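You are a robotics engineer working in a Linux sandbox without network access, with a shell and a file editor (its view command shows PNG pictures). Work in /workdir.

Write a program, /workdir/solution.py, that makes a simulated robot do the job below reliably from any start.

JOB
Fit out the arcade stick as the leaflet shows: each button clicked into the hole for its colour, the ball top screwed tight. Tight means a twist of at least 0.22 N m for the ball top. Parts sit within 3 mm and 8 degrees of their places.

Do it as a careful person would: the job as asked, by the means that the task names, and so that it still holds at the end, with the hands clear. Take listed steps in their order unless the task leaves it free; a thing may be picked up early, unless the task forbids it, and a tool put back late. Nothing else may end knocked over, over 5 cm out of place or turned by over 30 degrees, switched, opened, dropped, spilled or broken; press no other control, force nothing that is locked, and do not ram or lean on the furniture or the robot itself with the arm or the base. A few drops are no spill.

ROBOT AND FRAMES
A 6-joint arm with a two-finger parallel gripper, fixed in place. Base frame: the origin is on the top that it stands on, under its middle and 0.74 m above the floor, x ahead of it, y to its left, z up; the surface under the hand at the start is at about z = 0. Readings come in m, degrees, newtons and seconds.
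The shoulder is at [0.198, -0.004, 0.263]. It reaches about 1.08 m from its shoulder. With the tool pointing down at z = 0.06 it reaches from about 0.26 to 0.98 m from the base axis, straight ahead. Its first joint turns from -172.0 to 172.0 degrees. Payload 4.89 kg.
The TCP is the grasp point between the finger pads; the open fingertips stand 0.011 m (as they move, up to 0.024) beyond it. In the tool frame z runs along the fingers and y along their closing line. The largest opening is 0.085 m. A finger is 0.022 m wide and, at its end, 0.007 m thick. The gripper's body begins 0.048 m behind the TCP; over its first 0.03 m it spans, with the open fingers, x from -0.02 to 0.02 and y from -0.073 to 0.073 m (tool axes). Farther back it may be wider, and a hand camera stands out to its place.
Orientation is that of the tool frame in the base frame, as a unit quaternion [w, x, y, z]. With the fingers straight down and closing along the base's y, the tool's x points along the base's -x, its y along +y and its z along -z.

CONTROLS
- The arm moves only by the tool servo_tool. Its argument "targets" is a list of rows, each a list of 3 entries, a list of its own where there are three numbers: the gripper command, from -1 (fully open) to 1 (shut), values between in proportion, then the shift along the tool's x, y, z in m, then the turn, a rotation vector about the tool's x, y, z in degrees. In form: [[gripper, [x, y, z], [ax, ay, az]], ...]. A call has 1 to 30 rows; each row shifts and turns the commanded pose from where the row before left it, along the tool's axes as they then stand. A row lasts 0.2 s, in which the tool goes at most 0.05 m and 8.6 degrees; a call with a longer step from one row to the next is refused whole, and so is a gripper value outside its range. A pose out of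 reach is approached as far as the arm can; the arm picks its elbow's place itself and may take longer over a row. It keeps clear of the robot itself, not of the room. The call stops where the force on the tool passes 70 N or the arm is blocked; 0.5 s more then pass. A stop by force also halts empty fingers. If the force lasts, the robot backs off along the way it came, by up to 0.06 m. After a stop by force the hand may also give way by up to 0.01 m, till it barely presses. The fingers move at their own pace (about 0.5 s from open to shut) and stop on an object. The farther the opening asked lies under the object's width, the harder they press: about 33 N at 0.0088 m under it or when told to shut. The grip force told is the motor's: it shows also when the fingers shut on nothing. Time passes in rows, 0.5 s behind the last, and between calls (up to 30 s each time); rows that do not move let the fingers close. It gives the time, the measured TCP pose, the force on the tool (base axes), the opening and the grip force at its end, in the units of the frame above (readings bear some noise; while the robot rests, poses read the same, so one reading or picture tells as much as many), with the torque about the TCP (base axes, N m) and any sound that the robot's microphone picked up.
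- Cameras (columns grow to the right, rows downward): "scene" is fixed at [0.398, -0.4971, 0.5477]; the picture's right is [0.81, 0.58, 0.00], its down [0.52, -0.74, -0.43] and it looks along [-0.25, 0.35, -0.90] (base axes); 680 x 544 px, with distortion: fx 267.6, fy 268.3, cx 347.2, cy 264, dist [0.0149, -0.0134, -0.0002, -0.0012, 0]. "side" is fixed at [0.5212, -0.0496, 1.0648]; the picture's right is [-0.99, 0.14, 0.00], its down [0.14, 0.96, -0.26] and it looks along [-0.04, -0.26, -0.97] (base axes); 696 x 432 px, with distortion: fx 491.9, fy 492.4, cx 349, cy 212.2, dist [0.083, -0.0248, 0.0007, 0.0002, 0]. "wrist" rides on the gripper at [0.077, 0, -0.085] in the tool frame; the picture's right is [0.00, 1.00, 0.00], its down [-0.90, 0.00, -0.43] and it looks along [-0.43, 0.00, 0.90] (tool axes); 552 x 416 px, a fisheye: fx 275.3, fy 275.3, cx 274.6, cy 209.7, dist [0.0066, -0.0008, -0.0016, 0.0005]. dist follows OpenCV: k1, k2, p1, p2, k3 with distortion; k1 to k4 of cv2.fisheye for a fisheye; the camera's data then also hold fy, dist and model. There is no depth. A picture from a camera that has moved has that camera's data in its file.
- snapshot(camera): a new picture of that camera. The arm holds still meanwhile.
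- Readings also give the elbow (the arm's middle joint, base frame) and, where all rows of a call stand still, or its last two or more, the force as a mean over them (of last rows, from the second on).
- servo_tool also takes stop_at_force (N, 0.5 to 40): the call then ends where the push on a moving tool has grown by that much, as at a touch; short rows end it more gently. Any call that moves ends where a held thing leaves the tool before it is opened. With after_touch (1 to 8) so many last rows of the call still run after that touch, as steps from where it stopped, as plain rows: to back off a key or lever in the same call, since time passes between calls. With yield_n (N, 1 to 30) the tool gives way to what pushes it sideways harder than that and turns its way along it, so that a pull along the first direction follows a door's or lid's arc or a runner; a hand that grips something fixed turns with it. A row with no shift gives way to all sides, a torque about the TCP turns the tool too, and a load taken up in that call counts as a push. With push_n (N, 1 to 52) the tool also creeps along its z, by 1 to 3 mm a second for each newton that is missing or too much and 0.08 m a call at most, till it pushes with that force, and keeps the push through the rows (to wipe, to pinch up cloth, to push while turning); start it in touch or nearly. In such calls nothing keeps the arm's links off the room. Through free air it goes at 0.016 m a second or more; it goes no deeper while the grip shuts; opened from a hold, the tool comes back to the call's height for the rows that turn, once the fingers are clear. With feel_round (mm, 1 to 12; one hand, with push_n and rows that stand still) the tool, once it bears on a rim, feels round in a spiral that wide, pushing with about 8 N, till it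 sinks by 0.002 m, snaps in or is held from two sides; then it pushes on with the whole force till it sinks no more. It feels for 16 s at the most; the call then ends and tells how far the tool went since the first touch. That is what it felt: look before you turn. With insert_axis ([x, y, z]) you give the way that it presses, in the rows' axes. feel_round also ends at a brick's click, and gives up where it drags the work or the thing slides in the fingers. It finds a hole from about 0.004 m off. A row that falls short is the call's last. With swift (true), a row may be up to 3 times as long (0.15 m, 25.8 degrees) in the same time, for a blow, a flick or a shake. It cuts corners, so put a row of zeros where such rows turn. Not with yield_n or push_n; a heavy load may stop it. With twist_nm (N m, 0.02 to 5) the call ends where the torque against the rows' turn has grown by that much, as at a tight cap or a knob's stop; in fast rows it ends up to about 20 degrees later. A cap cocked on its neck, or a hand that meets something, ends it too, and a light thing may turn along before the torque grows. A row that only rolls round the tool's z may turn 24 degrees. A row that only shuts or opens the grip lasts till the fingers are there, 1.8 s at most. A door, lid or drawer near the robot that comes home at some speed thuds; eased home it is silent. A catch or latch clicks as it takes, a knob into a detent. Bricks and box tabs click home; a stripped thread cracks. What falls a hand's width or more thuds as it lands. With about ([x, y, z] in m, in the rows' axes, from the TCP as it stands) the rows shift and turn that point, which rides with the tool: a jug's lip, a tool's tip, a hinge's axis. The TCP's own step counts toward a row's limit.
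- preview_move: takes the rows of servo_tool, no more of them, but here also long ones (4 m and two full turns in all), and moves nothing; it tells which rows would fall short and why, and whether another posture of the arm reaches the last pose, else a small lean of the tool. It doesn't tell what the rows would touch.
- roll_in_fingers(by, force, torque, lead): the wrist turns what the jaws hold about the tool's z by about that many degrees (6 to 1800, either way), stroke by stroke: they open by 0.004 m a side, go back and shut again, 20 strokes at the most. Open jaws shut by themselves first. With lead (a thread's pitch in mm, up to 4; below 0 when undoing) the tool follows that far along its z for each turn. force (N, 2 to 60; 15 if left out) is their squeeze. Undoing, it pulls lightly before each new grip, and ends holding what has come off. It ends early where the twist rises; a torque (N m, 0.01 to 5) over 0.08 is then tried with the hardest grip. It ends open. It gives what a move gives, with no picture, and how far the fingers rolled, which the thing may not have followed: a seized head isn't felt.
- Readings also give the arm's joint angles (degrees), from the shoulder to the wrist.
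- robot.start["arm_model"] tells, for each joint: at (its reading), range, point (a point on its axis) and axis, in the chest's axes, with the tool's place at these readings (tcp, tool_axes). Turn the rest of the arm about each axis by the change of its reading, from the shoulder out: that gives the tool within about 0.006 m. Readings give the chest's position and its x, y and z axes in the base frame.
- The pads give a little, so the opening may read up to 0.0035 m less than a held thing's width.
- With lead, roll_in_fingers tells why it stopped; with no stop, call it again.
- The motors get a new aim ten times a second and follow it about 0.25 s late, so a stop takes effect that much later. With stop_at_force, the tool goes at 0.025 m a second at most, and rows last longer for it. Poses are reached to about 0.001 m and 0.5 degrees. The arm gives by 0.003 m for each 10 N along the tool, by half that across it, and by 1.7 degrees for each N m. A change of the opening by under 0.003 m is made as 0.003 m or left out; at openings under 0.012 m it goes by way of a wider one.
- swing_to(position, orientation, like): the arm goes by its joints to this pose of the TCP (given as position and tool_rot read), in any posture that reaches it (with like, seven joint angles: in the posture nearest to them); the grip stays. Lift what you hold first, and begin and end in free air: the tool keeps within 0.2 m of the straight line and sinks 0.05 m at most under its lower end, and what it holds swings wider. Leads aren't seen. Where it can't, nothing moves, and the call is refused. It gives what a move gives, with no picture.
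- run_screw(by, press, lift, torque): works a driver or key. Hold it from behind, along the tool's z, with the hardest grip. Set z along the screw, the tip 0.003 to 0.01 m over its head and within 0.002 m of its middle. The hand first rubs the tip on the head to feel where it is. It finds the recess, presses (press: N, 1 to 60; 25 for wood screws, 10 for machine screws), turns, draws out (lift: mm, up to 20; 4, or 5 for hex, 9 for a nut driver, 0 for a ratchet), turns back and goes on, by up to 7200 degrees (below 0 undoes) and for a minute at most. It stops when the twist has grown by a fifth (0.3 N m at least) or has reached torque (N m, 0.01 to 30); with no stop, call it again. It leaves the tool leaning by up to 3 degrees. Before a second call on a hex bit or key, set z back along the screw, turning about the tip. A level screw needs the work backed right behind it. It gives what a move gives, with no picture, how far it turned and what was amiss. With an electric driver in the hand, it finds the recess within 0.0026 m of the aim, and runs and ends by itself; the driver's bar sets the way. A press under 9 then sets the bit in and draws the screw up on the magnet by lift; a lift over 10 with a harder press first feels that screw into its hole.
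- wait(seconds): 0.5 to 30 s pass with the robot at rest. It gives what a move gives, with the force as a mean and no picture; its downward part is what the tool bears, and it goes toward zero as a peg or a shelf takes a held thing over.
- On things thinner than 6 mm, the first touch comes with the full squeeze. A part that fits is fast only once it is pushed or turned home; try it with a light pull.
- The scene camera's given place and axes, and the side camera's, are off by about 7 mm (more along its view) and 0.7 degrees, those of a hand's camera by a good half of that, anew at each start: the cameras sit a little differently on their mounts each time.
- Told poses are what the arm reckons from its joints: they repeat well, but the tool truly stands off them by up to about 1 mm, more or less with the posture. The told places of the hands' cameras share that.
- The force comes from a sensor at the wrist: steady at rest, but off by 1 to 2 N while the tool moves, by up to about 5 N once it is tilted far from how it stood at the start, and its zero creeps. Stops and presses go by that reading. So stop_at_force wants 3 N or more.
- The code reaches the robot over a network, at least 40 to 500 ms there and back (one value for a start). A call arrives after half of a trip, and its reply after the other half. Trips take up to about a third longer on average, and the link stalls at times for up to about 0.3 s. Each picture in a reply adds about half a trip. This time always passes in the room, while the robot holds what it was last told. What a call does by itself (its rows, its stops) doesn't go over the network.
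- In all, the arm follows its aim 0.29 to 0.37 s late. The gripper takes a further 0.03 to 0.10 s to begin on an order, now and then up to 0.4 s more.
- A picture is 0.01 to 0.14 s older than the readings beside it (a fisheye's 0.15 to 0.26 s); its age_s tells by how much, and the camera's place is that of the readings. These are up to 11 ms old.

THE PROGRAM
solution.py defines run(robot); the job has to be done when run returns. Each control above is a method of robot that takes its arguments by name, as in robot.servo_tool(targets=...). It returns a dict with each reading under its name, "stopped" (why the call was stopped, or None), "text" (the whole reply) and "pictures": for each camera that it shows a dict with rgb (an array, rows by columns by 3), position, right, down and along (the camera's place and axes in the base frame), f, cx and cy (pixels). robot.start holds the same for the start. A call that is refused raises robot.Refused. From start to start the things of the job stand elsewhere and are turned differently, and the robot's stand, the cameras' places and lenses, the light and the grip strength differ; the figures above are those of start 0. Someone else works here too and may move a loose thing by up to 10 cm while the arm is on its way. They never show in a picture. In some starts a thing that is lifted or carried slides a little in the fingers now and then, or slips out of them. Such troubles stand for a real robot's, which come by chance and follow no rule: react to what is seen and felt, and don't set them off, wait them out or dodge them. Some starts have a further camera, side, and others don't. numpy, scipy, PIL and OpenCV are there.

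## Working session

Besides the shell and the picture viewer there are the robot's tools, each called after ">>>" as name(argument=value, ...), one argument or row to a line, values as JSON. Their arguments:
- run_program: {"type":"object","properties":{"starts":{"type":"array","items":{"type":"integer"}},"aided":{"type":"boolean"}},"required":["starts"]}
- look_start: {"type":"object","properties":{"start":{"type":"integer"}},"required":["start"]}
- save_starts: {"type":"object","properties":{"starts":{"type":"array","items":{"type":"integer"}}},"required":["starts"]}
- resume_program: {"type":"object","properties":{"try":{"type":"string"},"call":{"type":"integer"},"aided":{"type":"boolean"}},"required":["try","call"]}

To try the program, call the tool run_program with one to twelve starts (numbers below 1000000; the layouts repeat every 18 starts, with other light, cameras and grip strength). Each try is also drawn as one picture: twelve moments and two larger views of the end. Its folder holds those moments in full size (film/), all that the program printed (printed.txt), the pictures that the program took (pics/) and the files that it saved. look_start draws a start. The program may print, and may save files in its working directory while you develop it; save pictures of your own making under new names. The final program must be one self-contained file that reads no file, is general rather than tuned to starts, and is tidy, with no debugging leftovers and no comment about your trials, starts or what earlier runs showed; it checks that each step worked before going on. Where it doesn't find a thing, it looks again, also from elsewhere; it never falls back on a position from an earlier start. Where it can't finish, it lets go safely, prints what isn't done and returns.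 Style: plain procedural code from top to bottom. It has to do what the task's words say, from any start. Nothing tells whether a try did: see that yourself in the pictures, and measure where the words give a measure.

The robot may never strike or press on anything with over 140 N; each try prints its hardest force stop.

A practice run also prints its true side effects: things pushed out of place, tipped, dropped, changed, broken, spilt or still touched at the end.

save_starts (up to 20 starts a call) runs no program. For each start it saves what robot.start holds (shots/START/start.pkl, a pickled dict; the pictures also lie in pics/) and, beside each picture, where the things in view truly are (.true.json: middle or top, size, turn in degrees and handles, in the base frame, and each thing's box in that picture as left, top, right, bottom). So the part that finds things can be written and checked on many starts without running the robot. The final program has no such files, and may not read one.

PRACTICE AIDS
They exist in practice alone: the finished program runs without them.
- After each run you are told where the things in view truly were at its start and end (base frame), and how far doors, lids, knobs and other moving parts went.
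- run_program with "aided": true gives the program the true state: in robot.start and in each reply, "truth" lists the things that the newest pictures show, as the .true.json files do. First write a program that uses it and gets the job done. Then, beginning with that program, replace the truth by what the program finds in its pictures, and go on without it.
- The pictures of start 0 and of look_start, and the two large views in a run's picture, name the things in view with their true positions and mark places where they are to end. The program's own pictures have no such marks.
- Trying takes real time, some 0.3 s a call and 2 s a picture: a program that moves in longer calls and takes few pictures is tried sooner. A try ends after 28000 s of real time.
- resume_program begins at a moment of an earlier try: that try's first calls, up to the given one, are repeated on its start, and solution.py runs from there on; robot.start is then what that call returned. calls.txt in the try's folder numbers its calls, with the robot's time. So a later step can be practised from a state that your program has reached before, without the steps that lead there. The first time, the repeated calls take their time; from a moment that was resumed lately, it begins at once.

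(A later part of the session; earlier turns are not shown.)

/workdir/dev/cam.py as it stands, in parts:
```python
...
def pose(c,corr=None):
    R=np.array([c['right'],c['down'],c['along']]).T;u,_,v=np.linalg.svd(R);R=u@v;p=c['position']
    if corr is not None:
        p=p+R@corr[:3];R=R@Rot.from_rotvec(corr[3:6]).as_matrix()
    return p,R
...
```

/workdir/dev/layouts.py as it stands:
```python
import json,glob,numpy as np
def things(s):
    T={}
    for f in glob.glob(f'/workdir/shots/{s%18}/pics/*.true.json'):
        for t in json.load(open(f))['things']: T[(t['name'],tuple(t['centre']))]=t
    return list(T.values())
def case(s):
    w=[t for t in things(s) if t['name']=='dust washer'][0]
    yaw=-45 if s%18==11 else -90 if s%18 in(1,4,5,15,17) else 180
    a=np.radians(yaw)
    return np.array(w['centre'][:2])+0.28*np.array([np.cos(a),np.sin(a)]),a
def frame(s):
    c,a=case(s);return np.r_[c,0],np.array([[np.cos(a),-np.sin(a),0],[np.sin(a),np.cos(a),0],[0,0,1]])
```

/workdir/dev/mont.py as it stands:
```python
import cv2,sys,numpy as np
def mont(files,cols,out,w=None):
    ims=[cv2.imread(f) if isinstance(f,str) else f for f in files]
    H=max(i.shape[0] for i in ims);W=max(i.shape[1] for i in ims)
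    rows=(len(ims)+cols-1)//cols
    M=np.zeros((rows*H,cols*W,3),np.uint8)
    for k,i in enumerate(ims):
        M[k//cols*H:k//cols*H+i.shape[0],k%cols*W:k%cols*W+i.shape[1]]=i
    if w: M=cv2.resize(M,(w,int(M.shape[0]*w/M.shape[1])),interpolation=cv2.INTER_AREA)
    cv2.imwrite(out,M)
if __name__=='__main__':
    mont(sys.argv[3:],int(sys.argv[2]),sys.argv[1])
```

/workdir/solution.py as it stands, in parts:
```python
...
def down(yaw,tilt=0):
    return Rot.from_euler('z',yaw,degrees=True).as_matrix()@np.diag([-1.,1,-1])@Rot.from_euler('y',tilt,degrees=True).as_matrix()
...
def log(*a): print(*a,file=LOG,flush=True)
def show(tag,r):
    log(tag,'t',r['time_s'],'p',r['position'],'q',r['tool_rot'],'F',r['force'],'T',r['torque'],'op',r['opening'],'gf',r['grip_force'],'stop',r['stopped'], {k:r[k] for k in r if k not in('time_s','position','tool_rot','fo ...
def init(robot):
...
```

View /workdir/dev/m1.png

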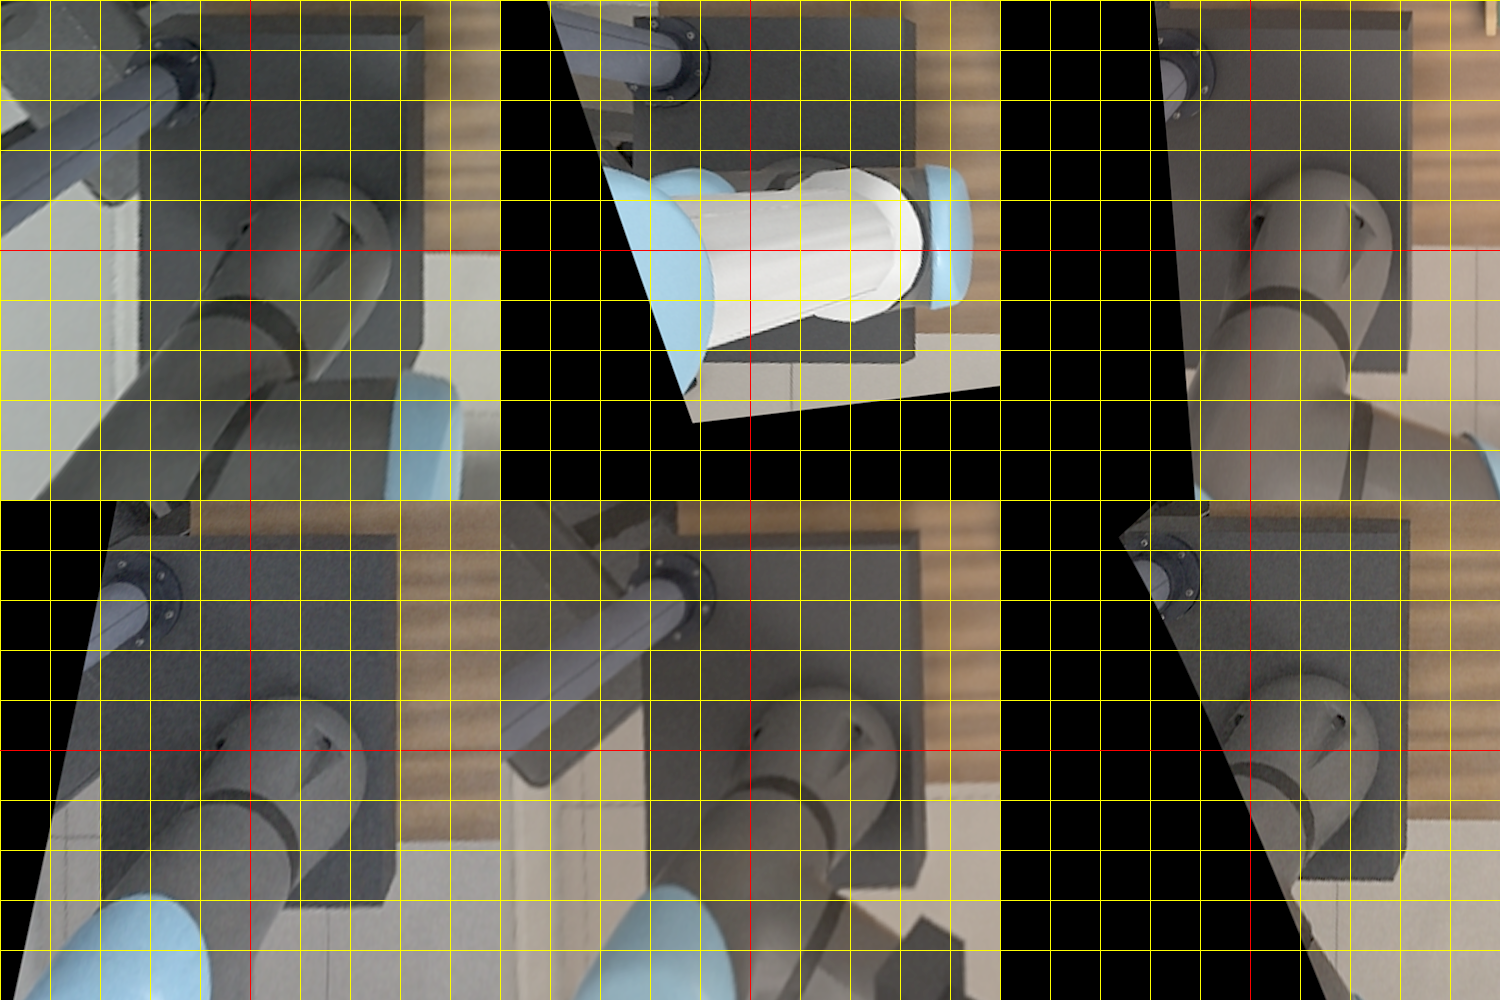

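View /workdir/dev/m2.png

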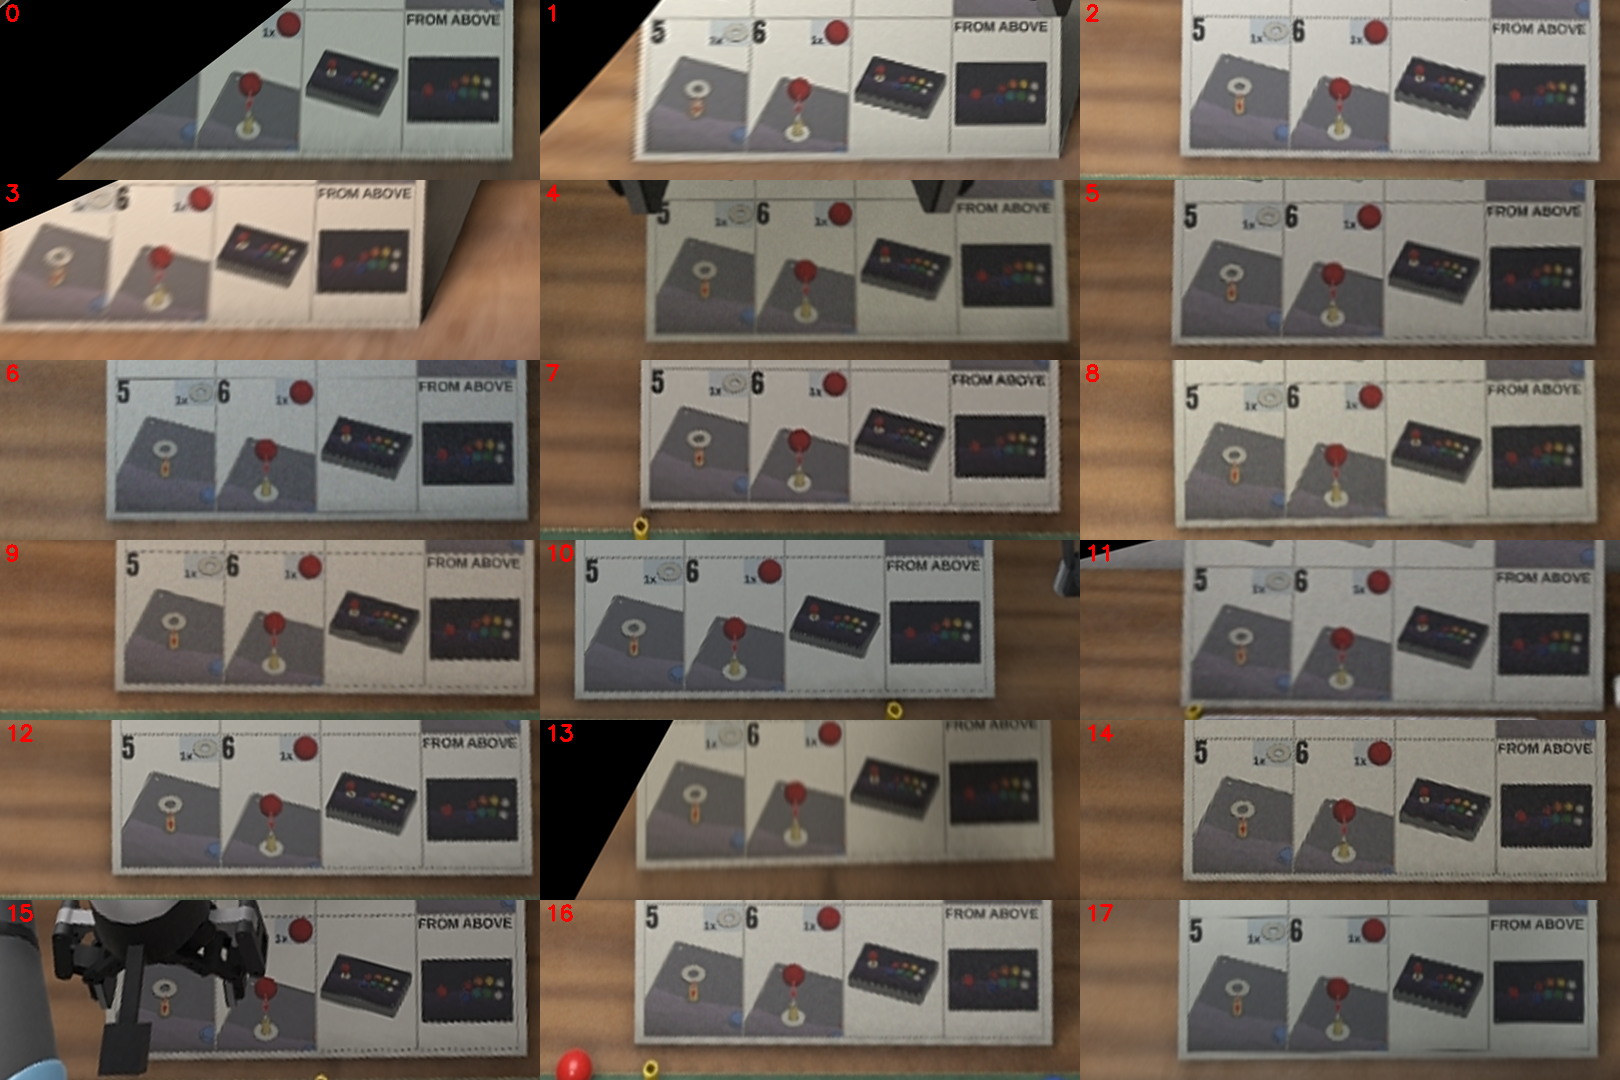

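```bash
cd /workdir
mkdir -p src; cat > src/1_const.py <<'E'
"""Fits out the arcade stick: back row of buttons, front row, shaft sleeve, dust washer, ball top.

Lengths are in metres. The kit frame has its origin on the table under the middle of the case,
x toward the buttons' end of the case, y toward the leaflet and z up.
"""
from types import SimpleNamespace

import cv2
import numpy as np
from scipy.optimize import least_squares
from scipy.spatial.transform import Rotation

UP = np.array([0.0, 0.0, 1.0])

# The kit, in the kit frame. The holes are listed in the leaflet's order.
MAT_Z, RAIL_Z, PANEL_Z = 0.008, 0.023, 0.060
BOARD_HALF, CASE_HALF, RAIL_WIDTH = (0.350, 0.145), (0.154, 0.104), 0.012
HOLE_COLOURS = ["white", "yellow", "orange", "red", "white", "green", "teal", "blue"]
HOLES = np.array([[113.0, 22.2, 60], [77.0, 29.2, 60], [41.0, 29.2, 60], [5.0, 15.4, 60],
                  [106.0, -17.1, 60], [70.0, -10.1, 60], [34.0, -10.1, 60], [-2.0, -23.8, 60]]) / 1000
HOLE_RADIUS = 0.015
SHAFT = np.array([-0.085, -0.0023, PANEL_Z])
SHAFT_HEIGHT = 0.039
STUDS = [(-0.280, 0.0, 0.016, 0.019), (-0.220, 0.075, 0.004, 0.020), (-0.220, -0.075, 0.004, 0.020)]  # x, y, radius, top
LEAFLET_FOOT, LEAFLET_HALF, LEAFLET_TOP, LEAFLET_LEAN = 0.1635, 0.210, 0.265, np.radians(28)
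WALL_Y = 0.37

# The robot.
SHOULDER = np.array([0.06, 0.0, 0.263])
UPPER_ARM, FOREARM, ARM_OFFSET, WRIST_LINK, HAND_LENGTH = 0.425, 0.392, 0.134, 0.100, 0.242
JOINT_LOW = np.radians([-160, -85, 14, -55, 20, -168])
JOINT_HIGH = np.radians([160, 105, 160, 260, 160, 168])
PLATE_MIDDLE, PLATE_HALF = np.array([0.022, -0.050, 0.085]), np.array([0.143, 0.172, 0.017])
MAST = np.array([-0.08, -0.18, 0.0])
FULL_OPENING = 0.085


class GiveUp(Exception):
    """A step cannot be finished."""


# ---------------------------------------------------------------- geometry

def unit(v):
    return v / np.maximum(np.linalg.norm(v, axis=-1, keepdims=True), 1e-12)


def dot(a, b):
    return np.sum(a * b, axis=-1)


def turn(axis, degrees):
    """Rotation matrices about a unit axis."""
    return Rotation.from_rotvec(np.radians(degrees)[..., None] * np.asarray(axis)).as_matrix()


def angle_between(a, b):
    return np.degrees(np.arccos(np.clip(dot(a, b), -1, 1)))


def frame_along(axis):
    """A rotation matrix whose z column is the given axis."""
    x = unit(np.cross([0.0, 1.0, 0.0] if abs(axis[1]) < 0.9 else [1.0, 0.0, 0.0], axis))
    return np.column_stack([x, np.cross(axis, x), axis])


def tool_axes(heading, pitch=0.0):
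    """Tool pointing down, looking toward `heading`; at a pitch of 25 degrees its camera looks straight down."""
    return turn(UP, heading) @ np.diag([-1.0, 1.0, -1.0]) @ turn([0, 1, 0], pitch)


def circle(count):
    a = np.linspace(0, 2 * np.pi, count, endpoint=False)
    return np.column_stack([np.cos(a), np.sin(a), np.zeros(count)])


def from_kit(kit, points):
    return np.asarray(points) @ turn(UP, kit.heading).T + kit.origin


def to_kit(kit, points):
    return (np.asarray(points) - kit.origin) @ turn(UP, kit.heading)


E
cat > src/2_arm.py <<'E'
# ---------------------------------------------------------------- the arm and what it must keep clear of

def joints_for(p, axes):
    """Joint angles (elbow up) for tool poses; NaN where a pose is out of reach or of a joint's range."""
    x, z = axes[..., 0], axes[..., 2]
    w = p - HAND_LENGTH * z - SHOULDER
    with np.errstate(invalid="ignore"):
        q1 = np.arctan2(w[..., 1], w[..., 0]) - np.arcsin(ARM_OFFSET / np.hypot(w[..., 0], w[..., 1]))
        ahead = np.stack([np.cos(q1), np.sin(q1), 0 * q1], -1)
        side = np.cross(UP, ahead)
        link = unit(np.cross(z, side))
        v = w - WRIST_LINK * link
        out, high = dot(v, ahead), v[..., 2]
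        q3 = np.arccos((out ** 2 + high ** 2 - UPPER_ARM ** 2 - FOREARM ** 2) / (2 * UPPER_ARM * FOREARM))
        q2 = np.arctan2(out, high) - np.arctan2(FOREARM * np.sin(q3), UPPER_ARM + FOREARM * np.cos(q3))
        q4 = q2 + q3 + np.arctan2(link[..., 2], dot(link, ahead))
        q5 = np.arccos(np.clip(dot(z, side), -1, 1))
    q6 = np.arctan2(-dot(x, np.cross(z, link)), -dot(x, link))
    return np.stack([q1, q2, q3, q4, q5, q6], -1)


def within_range(q, slack=0.0):
    return np.all((q > JOINT_LOW - slack) & (q < JOINT_HIGH + slack), axis=-1)


def arm_at(q):
    """Tool pose, and the places of the arm's joints, for joint angles."""
    q1, q2, q3, q4, q5, q6 = (q[..., i, None] for i in range(6))
    ahead = np.concatenate([np.cos(q1), np.sin(q1), 0 * q1], -1)
    side = np.cross(UP, ahead)
    elbow = SHOULDER + UPPER_ARM * (np.sin(q2) * ahead + np.cos(q2) * UP)
    wrist1 = elbow + FOREARM * (np.sin(q2 + q3) * ahead + np.cos(q2 + q3) * UP)
    link = np.cos(q4 - q2 - q3) * ahead + np.sin(q4 - q2 - q3) * UP
    wrist2 = wrist1 + ARM_OFFSET * side
    wrist3 = wrist2 + WRIST_LINK * link
    z = np.cos(q5) * side + np.sin(q5) * np.cross(side, link)
    x = -np.cos(q6) * link - np.sin(q6) * np.cross(z, link)
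    return SimpleNamespace(p=wrist3 + HAND_LENGTH * z, axes=np.stack([x, np.cross(z, x), z], -1), side=side,
                           elbow=elbow, wrist1=wrist1, wrist2=wrist2, wrist3=wrist3, link=link)


def tip_reach(opening):
    """How far the fingertips stand beyond the TCP."""
    return np.interp(opening, [0, 0.014, 0.033, 0.045, 0.060, 0.085], [0.0243, 0.0243, 0.0233, 0.0218, 0.019, 0.011])


def hand_balls(opening):
    """The hand as balls (x, y, z, radius) in the tool frame; the bulkier members include a margin."""
    tip, half = tip_reach(opening), opening / 2
    balls = []
    for s in (-1, 1):
        for x in (-0.009, -0.003, 0.003, 0.009):
            balls += [(x, s * (half + y), tip - z, 0.002) for y in (0.002, 0.0058) for z in (0.002, 0.009, 0.018)]
        for x in (-0.006, 0.006):
            balls += [(x, s * (half + 0.007), tip - 0.028, 0.007), (x, s * (half + 0.009), tip - 0.041, 0.010)]
        for x in (-0.009, 0.009):
            for t in (0, 1 / 3, 2 / 3, 1):
                balls.append((x, s * ((1 - t) * (half + 0.021) + t * 0.060), (1 - t) * (tip - 0.050) - t * 0.088, 0.014))
        balls += [(0, s * 0.018, z, 0.023) for z in (-0.068, -0.095)]
        balls += [(-0.042, s * 0.010, z, 0.017) for z in (-0.104, -0.122)]
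    balls += [(0, 0, z, 0.046) for z in (-0.135, -0.165, -0.200)]
    balls += [(0.081, 0, -0.109, 0.028), (0.052, 0, -0.125, 0.014)]
    return np.array(balls)


def box_distance(points, middle, half):
    d = np.abs(points - middle) - half
    return np.linalg.norm(np.maximum(d, 0), axis=-1) + np.minimum(d.max(-1), 0)


def rod_distance(points, start, axis, length, radius):
    """Distance to a solid cylinder."""
    v = points - start
    along = dot(v, axis)
    outward = np.sqrt(np.maximum(dot(v, v) - along ** 2, 0)) - radius
    endward = np.abs(along - length / 2) - length / 2
    return np.hypot(np.maximum(outward, 0), np.maximum(endward, 0)) + np.minimum(np.maximum(outward, endward), 0)


def leaflet_distance(leaflet, local):
    v = (local - leaflet.origin) @ turn(UP, leaflet.heading)
    front = v[..., 2] * np.sin(LEAFLET_LEAN) - v[..., 1] * np.cos(LEAFLET_LEAN)
    d = np.stack([np.abs(v[..., 0]) - leaflet.half, front, v[..., 2] - LEAFLET_TOP], -1)
    return np.maximum(np.linalg.norm(np.maximum(d[..., :2], 0), axis=-1) + np.minimum(d[..., :2].max(-1), 0), d[..., 2])


def room_distance(job, points, ignore=()):
    """Distance from points to the nearest thing: table, kit, leaflet, wall, robot stand and loose parts."""
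    local = to_kit(job.kit, points)
    folded = np.abs(local)
    d = [local[..., 2], WALL_Y - local[..., 1], leaflet_distance(job.leaflet, local) - 0.004,
         box_distance(local, 0, [*BOARD_HALF, MAT_Z]), box_distance(local, 0, [*CASE_HALF, PANEL_Z]),
         box_distance(folded, [BOARD_HALF[0] - RAIL_WIDTH / 2, 0, 0], [RAIL_WIDTH / 2, BOARD_HALF[1], RAIL_Z]),
         box_distance(points, PLATE_MIDDLE, PLATE_HALF) - 0.002,
         rod_distance(points, SHOULDER * [1, 1, 0], UP, 0.34, 0.080), rod_distance(points, MAST, UP, 1.2, 0.04)]
    d += [rod_distance(local, np.array([x, y, 0]), UP, top, radius) for x, y, radius, top in STUDS]
    if "shaft" not in ignore:
        d.append(rod_distance(local, SHAFT, UP, SHAFT_HEIGHT, 0.006))
    for part in job.parts:
        if not any(part is other for other in ignore):
            shape = SHAPES[part.kind]
            if part.measured and part.kind != "ball":
                d.append(rod_distance(points, part.p + shape.low * part.axis, part.axis, shape.high - shape.low, shape.radius))
            else:
                d.append(np.linalg.norm(points - part.p, axis=-1) - (shape.radius if part.measured else shape.span + 0.003))
    return np.min(d, axis=0)


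def clearance(job, p, axes, opening, ignore=(), load=None):
    """Smallest gap between the robot and the room for each tool pose; -1 where the arm cannot take the pose.

    `load` holds further balls that ride with the tool.
    """
    p, axes = np.reshape(p, (-1, 3)), np.reshape(axes, (-1, 3, 3))
    gap = np.full(len(p), -1.0)
    q = joints_for(p, axes)
    balls = hand_balls(opening) if load is None else np.vstack([hand_balls(opening), load])
    for chunk in np.array_split(np.flatnonzero(within_range(q, 1e-3)), len(p) // 500 + 1):
        arm = arm_at(q[chunk])
        hand = p[chunk, None] + balls[:, :3] @ axes[chunk].transpose(0, 2, 1)
        links = np.stack([arm.wrist3, arm.wrist3 - 0.025 * arm.axes[..., 2], arm.wrist2, arm.wrist2 - 0.025 * arm.link,
                          arm.wrist1, arm.wrist1 - 0.02 * arm.side, 0.75 * arm.wrist1 + 0.25 * arm.elbow,
                          0.5 * (arm.wrist1 + arm.elbow)], 1)
        upper = rod_distance(hand, (SHOULDER + 0.138 * arm.side)[:, None] - 0.07 * unit(arm.elbow - SHOULDER)[:, None],
                             unit(arm.elbow - SHOULDER)[:, None], UPPER_ARM + 0.14, 0.075)
        fore = rod_distance(hand, arm.elbow[:, None], unit(arm.wrist1 - arm.elbow)[:, None], FOREARM + 0.04, 0.05)
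        hand_gap = np.minimum(room_distance(job, hand, ignore), np.minimum(upper, fore)) - balls[:, 3]
        gap[chunk] = np.minimum(hand_gap.min(1), room_distance(job, links, ignore).min(1) - 0.065)
    return gap


E
cat > src/3_move.py <<'E'
# ---------------------------------------------------------------- moving

def note_reading(job, reading):
    """Keeps a reply's readings; after a stop the arm's aim is wherever it got to."""
    job.reading = reading
    w, x, y, z = reading["tool_rot"]
    job.p, job.axes = np.array(reading["position"]), Rotation.from_quat([x, y, z, w]).as_matrix()
    job.heard += " " + str(reading.get("heard", ""))
    job.stopped = reading["stopped"] or next((key for key in reading if key.startswith("out of reach")), None)
    if job.stopped:
        aim_here(job)


def aim_here(job):
    job.aim_p, job.aim_axes = job.p, job.axes


def rows_for(job, poses, p, axes):
    rows = []
    for next_p, next_axes in poses:
        rows.append([job.grip, ((next_p - p) @ axes).tolist(),
                     Rotation.from_matrix(axes.T @ next_axes).as_rotvec(degrees=True).tolist()])
        p, axes = next_p, next_axes
    return rows


def follow(job, poses, **options):
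    """Leads the tool through poses, a row for each. Tells whether it got to the last."""
    for first in range(0, len(poses), 30):
        some = poses[first:first + 30]
        rows = rows_for(job, some, job.aim_p, job.aim_axes)
        job.aim_p, job.aim_axes = some[-1]
        note_reading(job, job.robot.servo_tool(targets=rows, **options))
        if job.stopped:
            return False
    return True


def stand_still(job, rows=1, **options):
    return follow(job, [(job.aim_p, job.aim_axes)] * rows, **options)


def set_opening(job, opening):
    grip = float(np.clip(1 - 2 * opening / FULL_OPENING, -1, 1))
    if abs(grip - job.grip) > 1e-6:
        job.grip = grip
        stand_still(job)


def eased(steps):
    """Fractions of a way that starts and ends gently and never goes faster than 1 / steps a row."""
    ramp = np.array([0.3, 0.65])
    speeds = np.concatenate([ramp, np.ones(max(0, int(np.ceil(steps - 1.9)))), ramp[::-1]])
    return np.cumsum(speeds) / speeds.sum()


def line(p0, axes0, p1, axes1, step=0.03):
    spin = Rotation.from_matrix(axes0.T @ axes1).as_rotvec()
    steps = max(np.linalg.norm(p1 - p0) / step, np.degrees(np.linalg.norm(spin)) / 8)
    return [(p0 + t * (p1 - p0), axes0 @ Rotation.from_rotvec(t * spin).as_matrix()) for t in eased(steps)]


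def arc(p0, axes0, p1, axes1):
    """Poses on the way that turns all joints evenly; None if an end is out of reach."""
    q0, q1 = joints_for(p0, axes0), joints_for(p1, axes1)
    if np.isnan(q0 + q1).any():
        return None
    fine = arm_at(np.linspace(q0, q1, 21))
    spins = Rotation.from_matrix(fine.axes[:-1].transpose(0, 2, 1) @ fine.axes[1:]).magnitude()
    steps = 20 * max(np.linalg.norm(np.diff(fine.p, axis=0), axis=1).max() / 0.042, np.degrees(spins.max()) / 8.2)
    way = arm_at(q0 + eased(steps)[:, None] * (q1 - q0))
    return list(zip(way.p, way.axes))


def move_straight(job, p, axes=None, step=0.03, **options):
    way = line(job.aim_p, job.aim_axes, p, job.aim_axes if axes is None else axes, step)
    return follow(job, way + way[-1:], **options)


def feel_to(job, p, force=4.0):
    """Goes slowly toward p and stops at a touch. Tells whether the way was free."""
    return move_straight(job, p, step=0.005, stop_at_force=force)


def settle(job, p, axes):
    """Trims the tool, in free air, onto a pose."""
    for _ in range(3):
        if np.linalg.norm(job.p - p) < 0.0003:
            return
        aim_here(job)
        follow(job, line(job.p, job.axes, p, axes)[1::2] + [(p, axes)])


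def way_gap(job, way, opening, ignore=(), load=None):
    return clearance(job, np.array([p for p, _ in way]), np.array([a for _, a in way]), opening, ignore, load)


def pose_aloft(p, axes, height):
    """A pose above p with the tool pointing down, in easy reach and with about the same wrist angle."""
    flat = (p - SHOULDER) * [1, 1, 0]
    aloft = SHOULDER * [1, 1, 0] + unit(flat) * np.clip(np.linalg.norm(flat), 0.36, 0.80) + UP * max(height, p[2])
    q = joints_for(aloft, tool_axes(0))
    q[5] = np.clip(np.nan_to_num(joints_for(p, axes)[5]), JOINT_LOW[5], JOINT_HIGH[5])
    return aloft, arm_at(q).axes


def plan_travel(job, p, axes):
    """Stretches of a way to a pose that keep clear of everything known; None if there is none."""
    here, goal = (job.aim_p, job.aim_axes), (p, axes)
    opening = job.reading["opening"]
    load = None if job.held is None else np.array([[*job.held.offset, SHAPES[job.held.kind].span]])
    ignore = () if job.held is None else (job.held,)
    first, last = way_gap(job, [here, goal], opening, ignore, load)
    routes = [[goal]]
    for height in (0.14, 0.20, 0.27, 0.34):
        raised = [(np.array([*end[:2], max(end[2], height)]), end_axes) for end, end_axes in (here, goal)]
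        aloft = [pose_aloft(*here, height), pose_aloft(*goal, height)]
        routes += [[raised[0], goal], [raised[1], goal], raised + [goal], [aloft[0], goal], [aloft[1], goal], aloft + [goal]]
    best, best_margin = None, -0.012
    for route in routes:
        stretches = [arc(*a, *b) for a, b in zip([here] + route, route)]
        if any(stretch is None for stretch in stretches):
            continue
        way = sum(stretches, [])
        places = np.array([q for q, _ in way])
        wanted = np.minimum.reduce([np.full(len(way), 0.02),
                                    first + 0.15 * np.linalg.norm(places - here[0], axis=1),
                                    last + 0.15 * np.linalg.norm(places - p, axis=1)])
        margin = np.min(way_gap(job, way, opening, ignore, load) - wanted)
        if margin > best_margin:
            best, best_margin = stretches, margin
        if margin > -0.002:
            break
    return best


def travel(job, p, axes):
    """Goes through free air to a pose. Tells whether it got there."""
    aim_here(job)
    stretches = plan_travel(job, p, axes)
    if stretches is None:
        return False
    stretches[-1] += [(p, axes)]
    return all(follow(job, stretch) for stretch in stretches)


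E
cat > src/4_camera.py <<'E'
# ---------------------------------------------------------------- pictures

def make_view(picture):
    left, _, right = np.linalg.svd(np.column_stack([picture["right"], picture["down"], picture["along"]]))
    rgb = np.ascontiguousarray(picture["rgb"][..., :3]).astype(np.float32) / 255
    return SimpleNamespace(rgb=rgb, light=rgb ** 2.2, p=np.array(picture["position"]), axes=left @ right,
                           focal=np.array([picture["f"], picture.get("fy", picture["f"])]),
                           centre=np.array([picture["cx"], picture["cy"]]),
                           dist=np.append(picture.get("dist", []), np.zeros(5)), fisheye=picture.get("model") == "fisheye")


def place_camera(view, mount):
    """Sets a wrist view's place from the tool's pose and the camera's mount (shift in the tool frame, small turn)."""
    view.p = view.tool_p + view.tool_axes @ mount[:3]
    view.axes = view.told_axes @ Rotation.from_rotvec(mount[3:]).as_matrix()
    return view


def look(job):
    """A picture from the wrist camera."""
    view = make_view(job.robot.snapshot(camera="wrist")["pictures"]["wrist"])
    view.told_p, view.told_axes = view.p, view.axes
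    view.tool_p, view.tool_axes, view.opening = job.p, job.axes, job.reading["opening"]
    return place_camera(view, job.mount)


def project(view, points):
    v = (points - view.p) @ view.axes
    k = view.dist
    if view.fisheye:
        r = np.hypot(v[..., 0], v[..., 1]) + 1e-12
        t = np.arctan2(r, v[..., 2])
        flat = v[..., :2] * (t * np.polyval([k[3], k[2], k[1], k[0], 1], t * t) / r)[..., None]
    else:
        flat = np.clip(v[..., :2] / np.maximum(v[..., 2:], 1e-6), -2, 2)
        flat = flat * np.polyval([k[4], k[1], k[0], 1], np.minimum(dot(flat, flat), 3))[..., None]
    return flat * view.focal + view.centre


def rays(view, pixels):
    """Unit directions, in the base frame, of a wrist view's pixels."""
    flat = (pixels - view.centre) / view.focal
    r = np.linalg.norm(flat, axis=-1, keepdims=True) + 1e-12
    t = r
    for _ in range(4):
        t = r / np.polyval([*view.dist[3::-1], 1], t * t)
    return np.concatenate([flat / r * np.sin(t), np.cos(t)], -1) @ view.axes.T


def sample(image, pixels, smooth=False):
    """Image values at a two-dimensional array of pixel places; zero outside the image."""
    return cv2.remap(image, pixels.astype(np.float32), None, cv2.INTER_CUBIC if smooth else cv2.INTER_LINEAR)


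def ramp(value, zero, one):
    return np.clip((value - zero) / (one - zero), 0, 1)


def plan_grid(middle, half, cell):
    """Points of a level square grid; columns run along x and rows along y."""
    steps = np.arange(-half, half + cell / 2, cell)
    x, y = np.meshgrid(steps, steps)
    return np.stack([x, y, 0 * x], -1) + middle


def camera_pose(job, target, heading, pitch, distance):
    """The tool pose from which the wrist camera looks at a target."""
    axes = tool_axes(heading, pitch)
    return target - distance * (axes @ job.gaze) - axes @ job.mount[:3], axes


E
cat > src/5_case.py <<'E'
# ---------------------------------------------------------------- finding the case and calibrating the wrist camera

def board_guesses(pictures):
    """Likely middles of the green board, best first."""
    grid = plan_grid(np.array([0.0, 0.0, MAT_Z]), 1.3, 0.01)
    green, seen = np.zeros(grid.shape[:2], np.float32), np.zeros(grid.shape[:2], np.float32)
    for picture in pictures:
        view = make_view(picture)
        hue, saturation, value = cv2.split(cv2.cvtColor(cv2.blur(view.rgb, (3, 3)), cv2.COLOR_RGB2HSV))
        pixels = project(view, grid)
        green += sample(ramp(np.abs(hue - 135), 45, 35) * ramp(saturation, 0.15, 0.25) * ramp(value, 0.08, 0.15), pixels)
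        seen += sample(ramp(value, 0.08, 0.15), pixels)
    green /= np.maximum(seen, 1)
    best = np.full(green.shape, -np.inf)
    for heading in range(0, 180, 10):
        x, y, _ = np.moveaxis(np.abs(plan_grid(np.zeros(3), 0.45, 0.01) @ turn(UP, heading)), -1, 0)
        on_board, on_case = (x < BOARD_HALF[0]) & (y < BOARD_HALF[1]), (x < CASE_HALF[0]) & (y < CASE_HALF[1])
        pattern = np.where(on_case, -1.0, np.where(on_board, 1.0, -0.5 * ((x < 0.40) & (y < 0.20))))
        best = np.maximum(best, cv2.filter2D(green, -1, pattern.astype(np.float32), borderType=cv2.BORDER_CONSTANT))
    guesses = []
    while best.max() > 100 and len(guesses) < 3:
        guesses.append(grid[np.unravel_index(best.argmax(), best.shape)])
        best[np.linalg.norm(grid - guesses[-1], axis=-1) < 0.3] = 0
    return guesses


def match_holes(view, middle, half, headings):
    """The kit frame whose eight holes best match dark discs in a view, and how clear the match is."""
    cell = 0.0015
    grid = plan_grid(middle, half + 0.14, cell)
    shade = np.log(sample(view.rgb.mean(2), project(view, grid)) + 0.05)
    r = np.linalg.norm(plan_grid(np.zeros(3), 0.021, cell), axis=-1)
    disc, ring = (r < 0.0135).astype(np.float32), ((r > 0.0165) & (r < 0.020)).astype(np.float32)
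    dark = np.clip(cv2.filter2D(shade, -1, ring / ring.sum() - disc / disc.sum()), -0.2, 1.5)
    dark = np.sign(dark) * np.sqrt(np.abs(dark))
    edge, best, kit = round(0.14 / cell), -np.inf, None
    size = len(grid) - 2 * edge
    for heading in headings:
        shifts = np.round(HOLES @ turn(UP, heading).T / cell).astype(int) + edge
        score = np.mean([dark[j:j + size, i:i + size] for i, j, _ in shifts], axis=0)
        if score.max() > best:
            j, i = np.unravel_index(score.argmax(), score.shape)
            best, kit = score.max(), SimpleNamespace(origin=grid[j + edge, i + edge] - PANEL_Z * UP, heading=float(heading))
    return kit, best


def find_case(job):
    """Looks for the case where the fixed cameras suggest, then all round the robot."""
    fixed = [picture for name, picture in job.robot.start["pictures"].items() if name != "wrist"]
    places = board_guesses(fixed)
    bearing = np.degrees(np.arctan2(job.p[1], job.p[0]))
    places += [turn(UP, a) @ [0.55, 0, 0] for a in sorted(range(-70, 71, 35), key=lambda a: abs(a - bearing))]
    move_straight(job, np.array([*job.p[:2], 0.36]))
    for place in places:
        flat = place * [1, 1, 0]
        above = unit(flat) * np.clip(np.linalg.norm(flat) - 0.05, 0.40, 0.65) + 0.36 * UP
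        nearest = min(np.linalg.norm((job.p + t * (above - job.p))[:2]) for t in np.linspace(0, 1, 11))
        way = (line if nearest > 0.36 else arc)(job.aim_p, job.aim_axes, above, job.aim_axes)
        follow(job, way + way[-1:])
        view = look(job)
        kit, score = match_holes(view, flat + PANEL_Z * UP, 0.25, np.arange(0, 360, 3))
        if score > 0.65:
            return kit
        places[len(places):] = [] if len(places) > 12 else board_guesses([job.robot.snapshot(camera="scene")["pictures"]["scene"]])[:1]
    raise GiveUp("the case was not found")


def hole_edges(view, kit, holes, reach):
    """Pixels on the rims of empty holes, with the index of the hole for each."""
    offsets = np.linspace(-reach, reach, 41)
    spokes = circle(32)[:, None] * (HOLE_RADIUS + offsets)[:, None]
    pixels = project(view, from_kit(kit, HOLES[holes, None, None] + spokes)).reshape(-1, len(offsets), 2)
    rise = np.gradient(sample(view.light.mean(2), pixels, smooth=True), axis=1)
    rise = cv2.blur(rise, (5, 1))
    peak = rise.argmax(1)
    good = (peak > 0) & (peak < len(offsets) - 1) & (rise.max(1) > 0.15 * np.median(rise.max(1)))
    return pixels[np.arange(len(peak)), peak][good], np.repeat(holes, 32)[good]


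def rim_misses(view, kit, pixels, holes):
    """How far outside their holes' rims the pixels' rays meet the panel."""
    direction = rays(view, pixels)
    hits = view.p + direction * ((kit.origin[2] + PANEL_Z - view.p[2]) / direction[:, 2:])
    return np.linalg.norm(to_kit(kit, hits) - HOLES[holes], axis=1) - HOLE_RADIUS


def fit_mount(views, kit, mount):
    """Fits the kit frame and the camera's mount to the holes in several views. Also gives the typical miss."""
    def unpack(x):
        for view in views:
            place_camera(view, mount + x[:6])
        return SimpleNamespace(origin=kit.origin + x[6:9], heading=kit.heading + np.degrees(x[9]))

    def misses(x, edges):
        frame = unpack(x)
        rims = [rim_misses(view, frame, *edge) - x[10] for view, edge in zip(views, edges)]
        return np.concatenate([np.concatenate(rims) / 0.0002, x[:3] / 0.005, x[3:6] / 0.01])

    seen = [match_holes(view, from_kit(kit, PANEL_Z * UP), 0.03, kit.heading + np.arange(-4, 4.1, 1))[0] for view in views]
    edges = [hole_edges(view, own, np.arange(8), 0.004) for view, own in zip(views, seen)]
    x = np.zeros(11)
    for reach in (0.003, 0.002, 0.0015, None):
        fit = least_squares(misses, x, args=(edges,), loss="soft_l1", x_scale=1e-3)
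        x = fit.x
        if reach:
            edges = [hole_edges(view, unpack(x), np.arange(8), reach) for view in views]
    return unpack(x), mount + x[:6], np.median(np.abs(fit.fun)) * 0.0002


def calibrate(job):
    """Views the holes from several sides to learn where the case stands and how the camera sits on the hand."""
    views = []
    for distance in (0.21, 0.24, 0.19):
        target = from_kit(job.kit, HOLES.mean(0))
        stations = [camera_pose(job, target, job.kit.heading + heading, pitch, distance)
                    for heading in (0, 45, 90, 135, 180, 225, 315) for pitch in (-15, 25)]
        stations = [station for station in stations if clearance(job, *station, FULL_OPENING)[0] > 0.015]
        stations.sort(key=lambda station: joints_for(*station)[5])
        if stations and joints_for(*stations[0])[5] + joints_for(*stations[-1])[5] < 2 * joints_for(job.p, job.axes)[5]:
            stations.reverse()
        for i in np.unique(np.round(np.linspace(0, len(stations) - 1, min(7, len(stations)))).astype(int)):
            if travel(job, *stations[i]):
                views.append(look(job))
        if len(views) >= 4:
            kit, mount, miss = fit_mount(views, job.kit, job.mount)
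            if miss < 0.0004:
                job.kit, job.mount = kit, mount
                return
    raise GiveUp("the case could not be measured")


def find_leaflet(job, view):
    """Finds the leaflet's foot by the step from wood to paper along its lower edges; keeps the old one if unclear."""
    pale = 1 - cv2.cvtColor(cv2.blur(view.rgb, (3, 3)), cv2.COLOR_RGB2HSV)[..., 1]
    slope = np.array([0, np.sin(LEAFLET_LEAN), np.cos(LEAFLET_LEAN)])
    foot = np.linspace(-0.2, 0.2, 21)[:, None] * [1, 0, 0]
    sides = np.vstack([np.linspace(0.005, 0.07, 6)[:, None] * slope + [s * LEAFLET_HALF, 0, 0] for s in (-1, 1)])
    inward = np.vstack([np.tile(slope, (len(foot), 1)), -np.sign(sides) * [1, 0, 0]]) * 0.004
    outline = np.vstack([foot, sides])
    x, y = np.meshgrid(np.arange(-0.16, 0.161, 0.004), np.arange(0.13, 0.25, 0.003))
    origins = np.column_stack([x.ravel(), y.ravel(), np.zeros(x.size)])
    best = 0.12
    for heading in np.arange(-15, 15.1, 1.5):
        inner, outer = (sample(pale, project(view, from_kit(job.kit, origins[:, None] + points @ turn(UP, heading).T)))
                        for points in (outline + inward, outline - inward))
        score = np.minimum(inner - outer, 0.4).mean(1)
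        if score.max() > best:
            best, job.leaflet = score.max(), SimpleNamespace(origin=origins[score.argmax()], heading=heading, half=LEAFLET_HALF)
    return best


E
python3 - <<'E'
import re,pickle,numpy as np
src=''.join(open(f'/workdir/src/{f}').read() for f in ['1_const.py','2_arm.py','3_move.py','4_camera.py','5_case.py'])
exec(src)
import sys,time;sys.path.insert(0,'/workdir/dev')
from layouts import *
np.set_printoptions(precision=3,suppress=True,linewidth=200)
for s in range(18):
    d=pickle.load(open(f'/workdir/shots/{s}/start.pkl','rb'));w,x,y,z=d['tool_rot'];R=Rotation.from_quat([x,y,z,w]).as_matrix()
    q=joints_for(np.array(d['position']),R);a=arm_at(q)
    t=time.time();g=board_guesses([d['pictures']['scene']]);t=time.time()-t
    v=make_view(d['pictures']['wrist']);k,sc=match_holes(v,np.r_[case(s)[0],0.06],0.25,np.arange(0,360,3))
    k2,sc2=match_holes(v,np.r_[case(s)[0],0.06]+[0.45,0.0,0],0.25,np.arange(0,360,3))
    print(s,np.abs(np.degrees(q)-np.array(d['joint angles'])[[0,1,3,4,5,6]]).max().round(2),np.abs(a.p-d['position']).max().round(5),np.abs(a.axes-R).max().round(5),[x[:2]-case(s)[0] for x in g],round(t,2),k.origin[:2]-case(s)[0],k.heading,round(sc,2),round(sc2,2),list(d['pictures']))
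E
```

```text
0 0.07 0.0 0.0 [array([0.01 , 0.005]), array([-0.48 ,  0.005]), array([0.51 , 0.005])] 0.08 [-0.004  0.   ] 180.0 0.83 0.37 ['scene', 'wrist', 'side']
1 0.14 0.0 0.0 [array([-0.005,  0.   ]), array([-0.005,  0.49 ]), array([-0.005, -0.5  ])] 0.06 [ 0.002 -0.001] 270.0 1.1 0.51 ['scene', 'wrist', 'side']
2 0.07 0.0 0.0 [array([ 0.   , -0.005]), array([-0.5  , -0.005]), array([ 0.49 , -0.005])] 0.06 [0.003 0.008] 180.0 0.75 0.48 ['scene', 'wrist', 'side']
3 0.07 0.0 0.0 [array([ 0.02 , -0.005]), array([-0.48 , -0.005]), array([0.53 , 0.255])] 0.06 [0.003 0.003] 180.0 1.02 0.47 ['scene', 'wrist', 'side']
4 0.09 0.0 0.0 [array([0.015, 0.01 ]), array([ 0.005, -0.48 ]), array([0.065, 0.49 ])] 0.06 [ 0.    -0.003] 270.0 0.94 0.48 ['scene', 'wrist', 'side']
5 0.1 0.0 0.0 [array([-0.005,  0.02 ]), array([-0.015, -0.48 ]), array([-0.005,  0.5  ])] 0.06 [0.002 0.   ] 270.0 0.95 0.43 ['scene', 'wrist', 'side']
6 0.11 0.0 0.0 [array([-0.01 ,  0.015]), array([-0.5  ,  0.015]), array([0.48 , 0.005])] 0.06 [-0.004  0.005] 180.0 1.18 0.43 ['scene', 'wrist', 'side']
7 0.06 0.0 0.0 [array([ 0.02 , -0.005]), array([-0.48 , -0.015]), array([ 0.51 , -0.005])] 0.06 [-0.004  0.   ] 180.0 0.92 0.38 ['scene', 'wrist', 'side']
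8 0.05 0.0 0.0 [array([ 0.02 , -0.015]), array([-0.48 ,  0.005]), array([-0.18 ,  0.285])] 0.06 [-0.003 -0.004] 180.0 1.17 0.49 ['scene', 'wrist', 'side']
9 0.08 0.0 0.0 [array([0.01 , 0.005]), array([-0.48 ,  0.015]), array([ 0.48 , -0.105])] 0.06 [ 0.002 -0.001] 180.0 1.15 0.52 ['scene', 'wrist', 'side']
10 0.02 0.0 0.0 [array([ 0.03 , -0.005]), array([-0.47 , -0.005]), array([-0.25 ,  0.285])] 0.06 [-0.001  0.003] 180.0 1.05 0.46 ['scene', 'wrist', 'side']
11 0.05 0.0 0.0 [array([-0.013,  0.002]), array([ 0.317, -0.378]), array([-0.363,  0.322])] 0.06 [-0.003 -0.001] 318.0 0.65 0.38 ['scene', 'wrist', 'side']
12 0.09 0.0 0.0 [array([ 0.02 , -0.025]), array([-0.49 , -0.015]), array([ 0.51 , -0.015])] 0.06 [ 0.005 -0.004] 180.0 1.14 0.48 ['scene', 'wrist', 'side']
13 0.08 0.0 0.0 [array([0.02 , 0.005]), array([-0.48 ,  0.005]), array([-0.24 , -0.295])] 0.06 [ 0.    -0.003] 180.0 1.01 0.48 ['scene', 'wrist', 'side']
14 0.1 0.0 0.0 [array([ 0.03 , -0.035]), array([ 0.53 , -0.025]), array([-0.48 , -0.025])] 0.06 [-0.007 -0.001] 180.0 1.05 0.38 ['scene', 'wrist', 'side']
15 0.09 0.0 0.0 [array([-0.005,  0.02 ]), array([-0.005, -0.49 ]), array([0.005, 0.48 ])] 0.06 [-0.003 -0.004] 270.0 0.95 0.46 ['scene', 'wrist', 'side']
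16 0.08 0.0 0.0 [array([0.   , 0.005]), array([-0.49 , -0.005]), array([-0.19 , -0.295])] 0.06 [ 0.003 -0.001] 180.0 1.17 0.5 ['scene', 'wrist', 'side']
17 0.1 0.0 0.0 [array([-0.005,  0.01 ]), array([-0.005, -0.49 ]), array([-0.005,  0.49 ])] 0.06 [-0.003  0.003] 270.0 1.07 0.42 ['scene', 'wrist', 'side']
```

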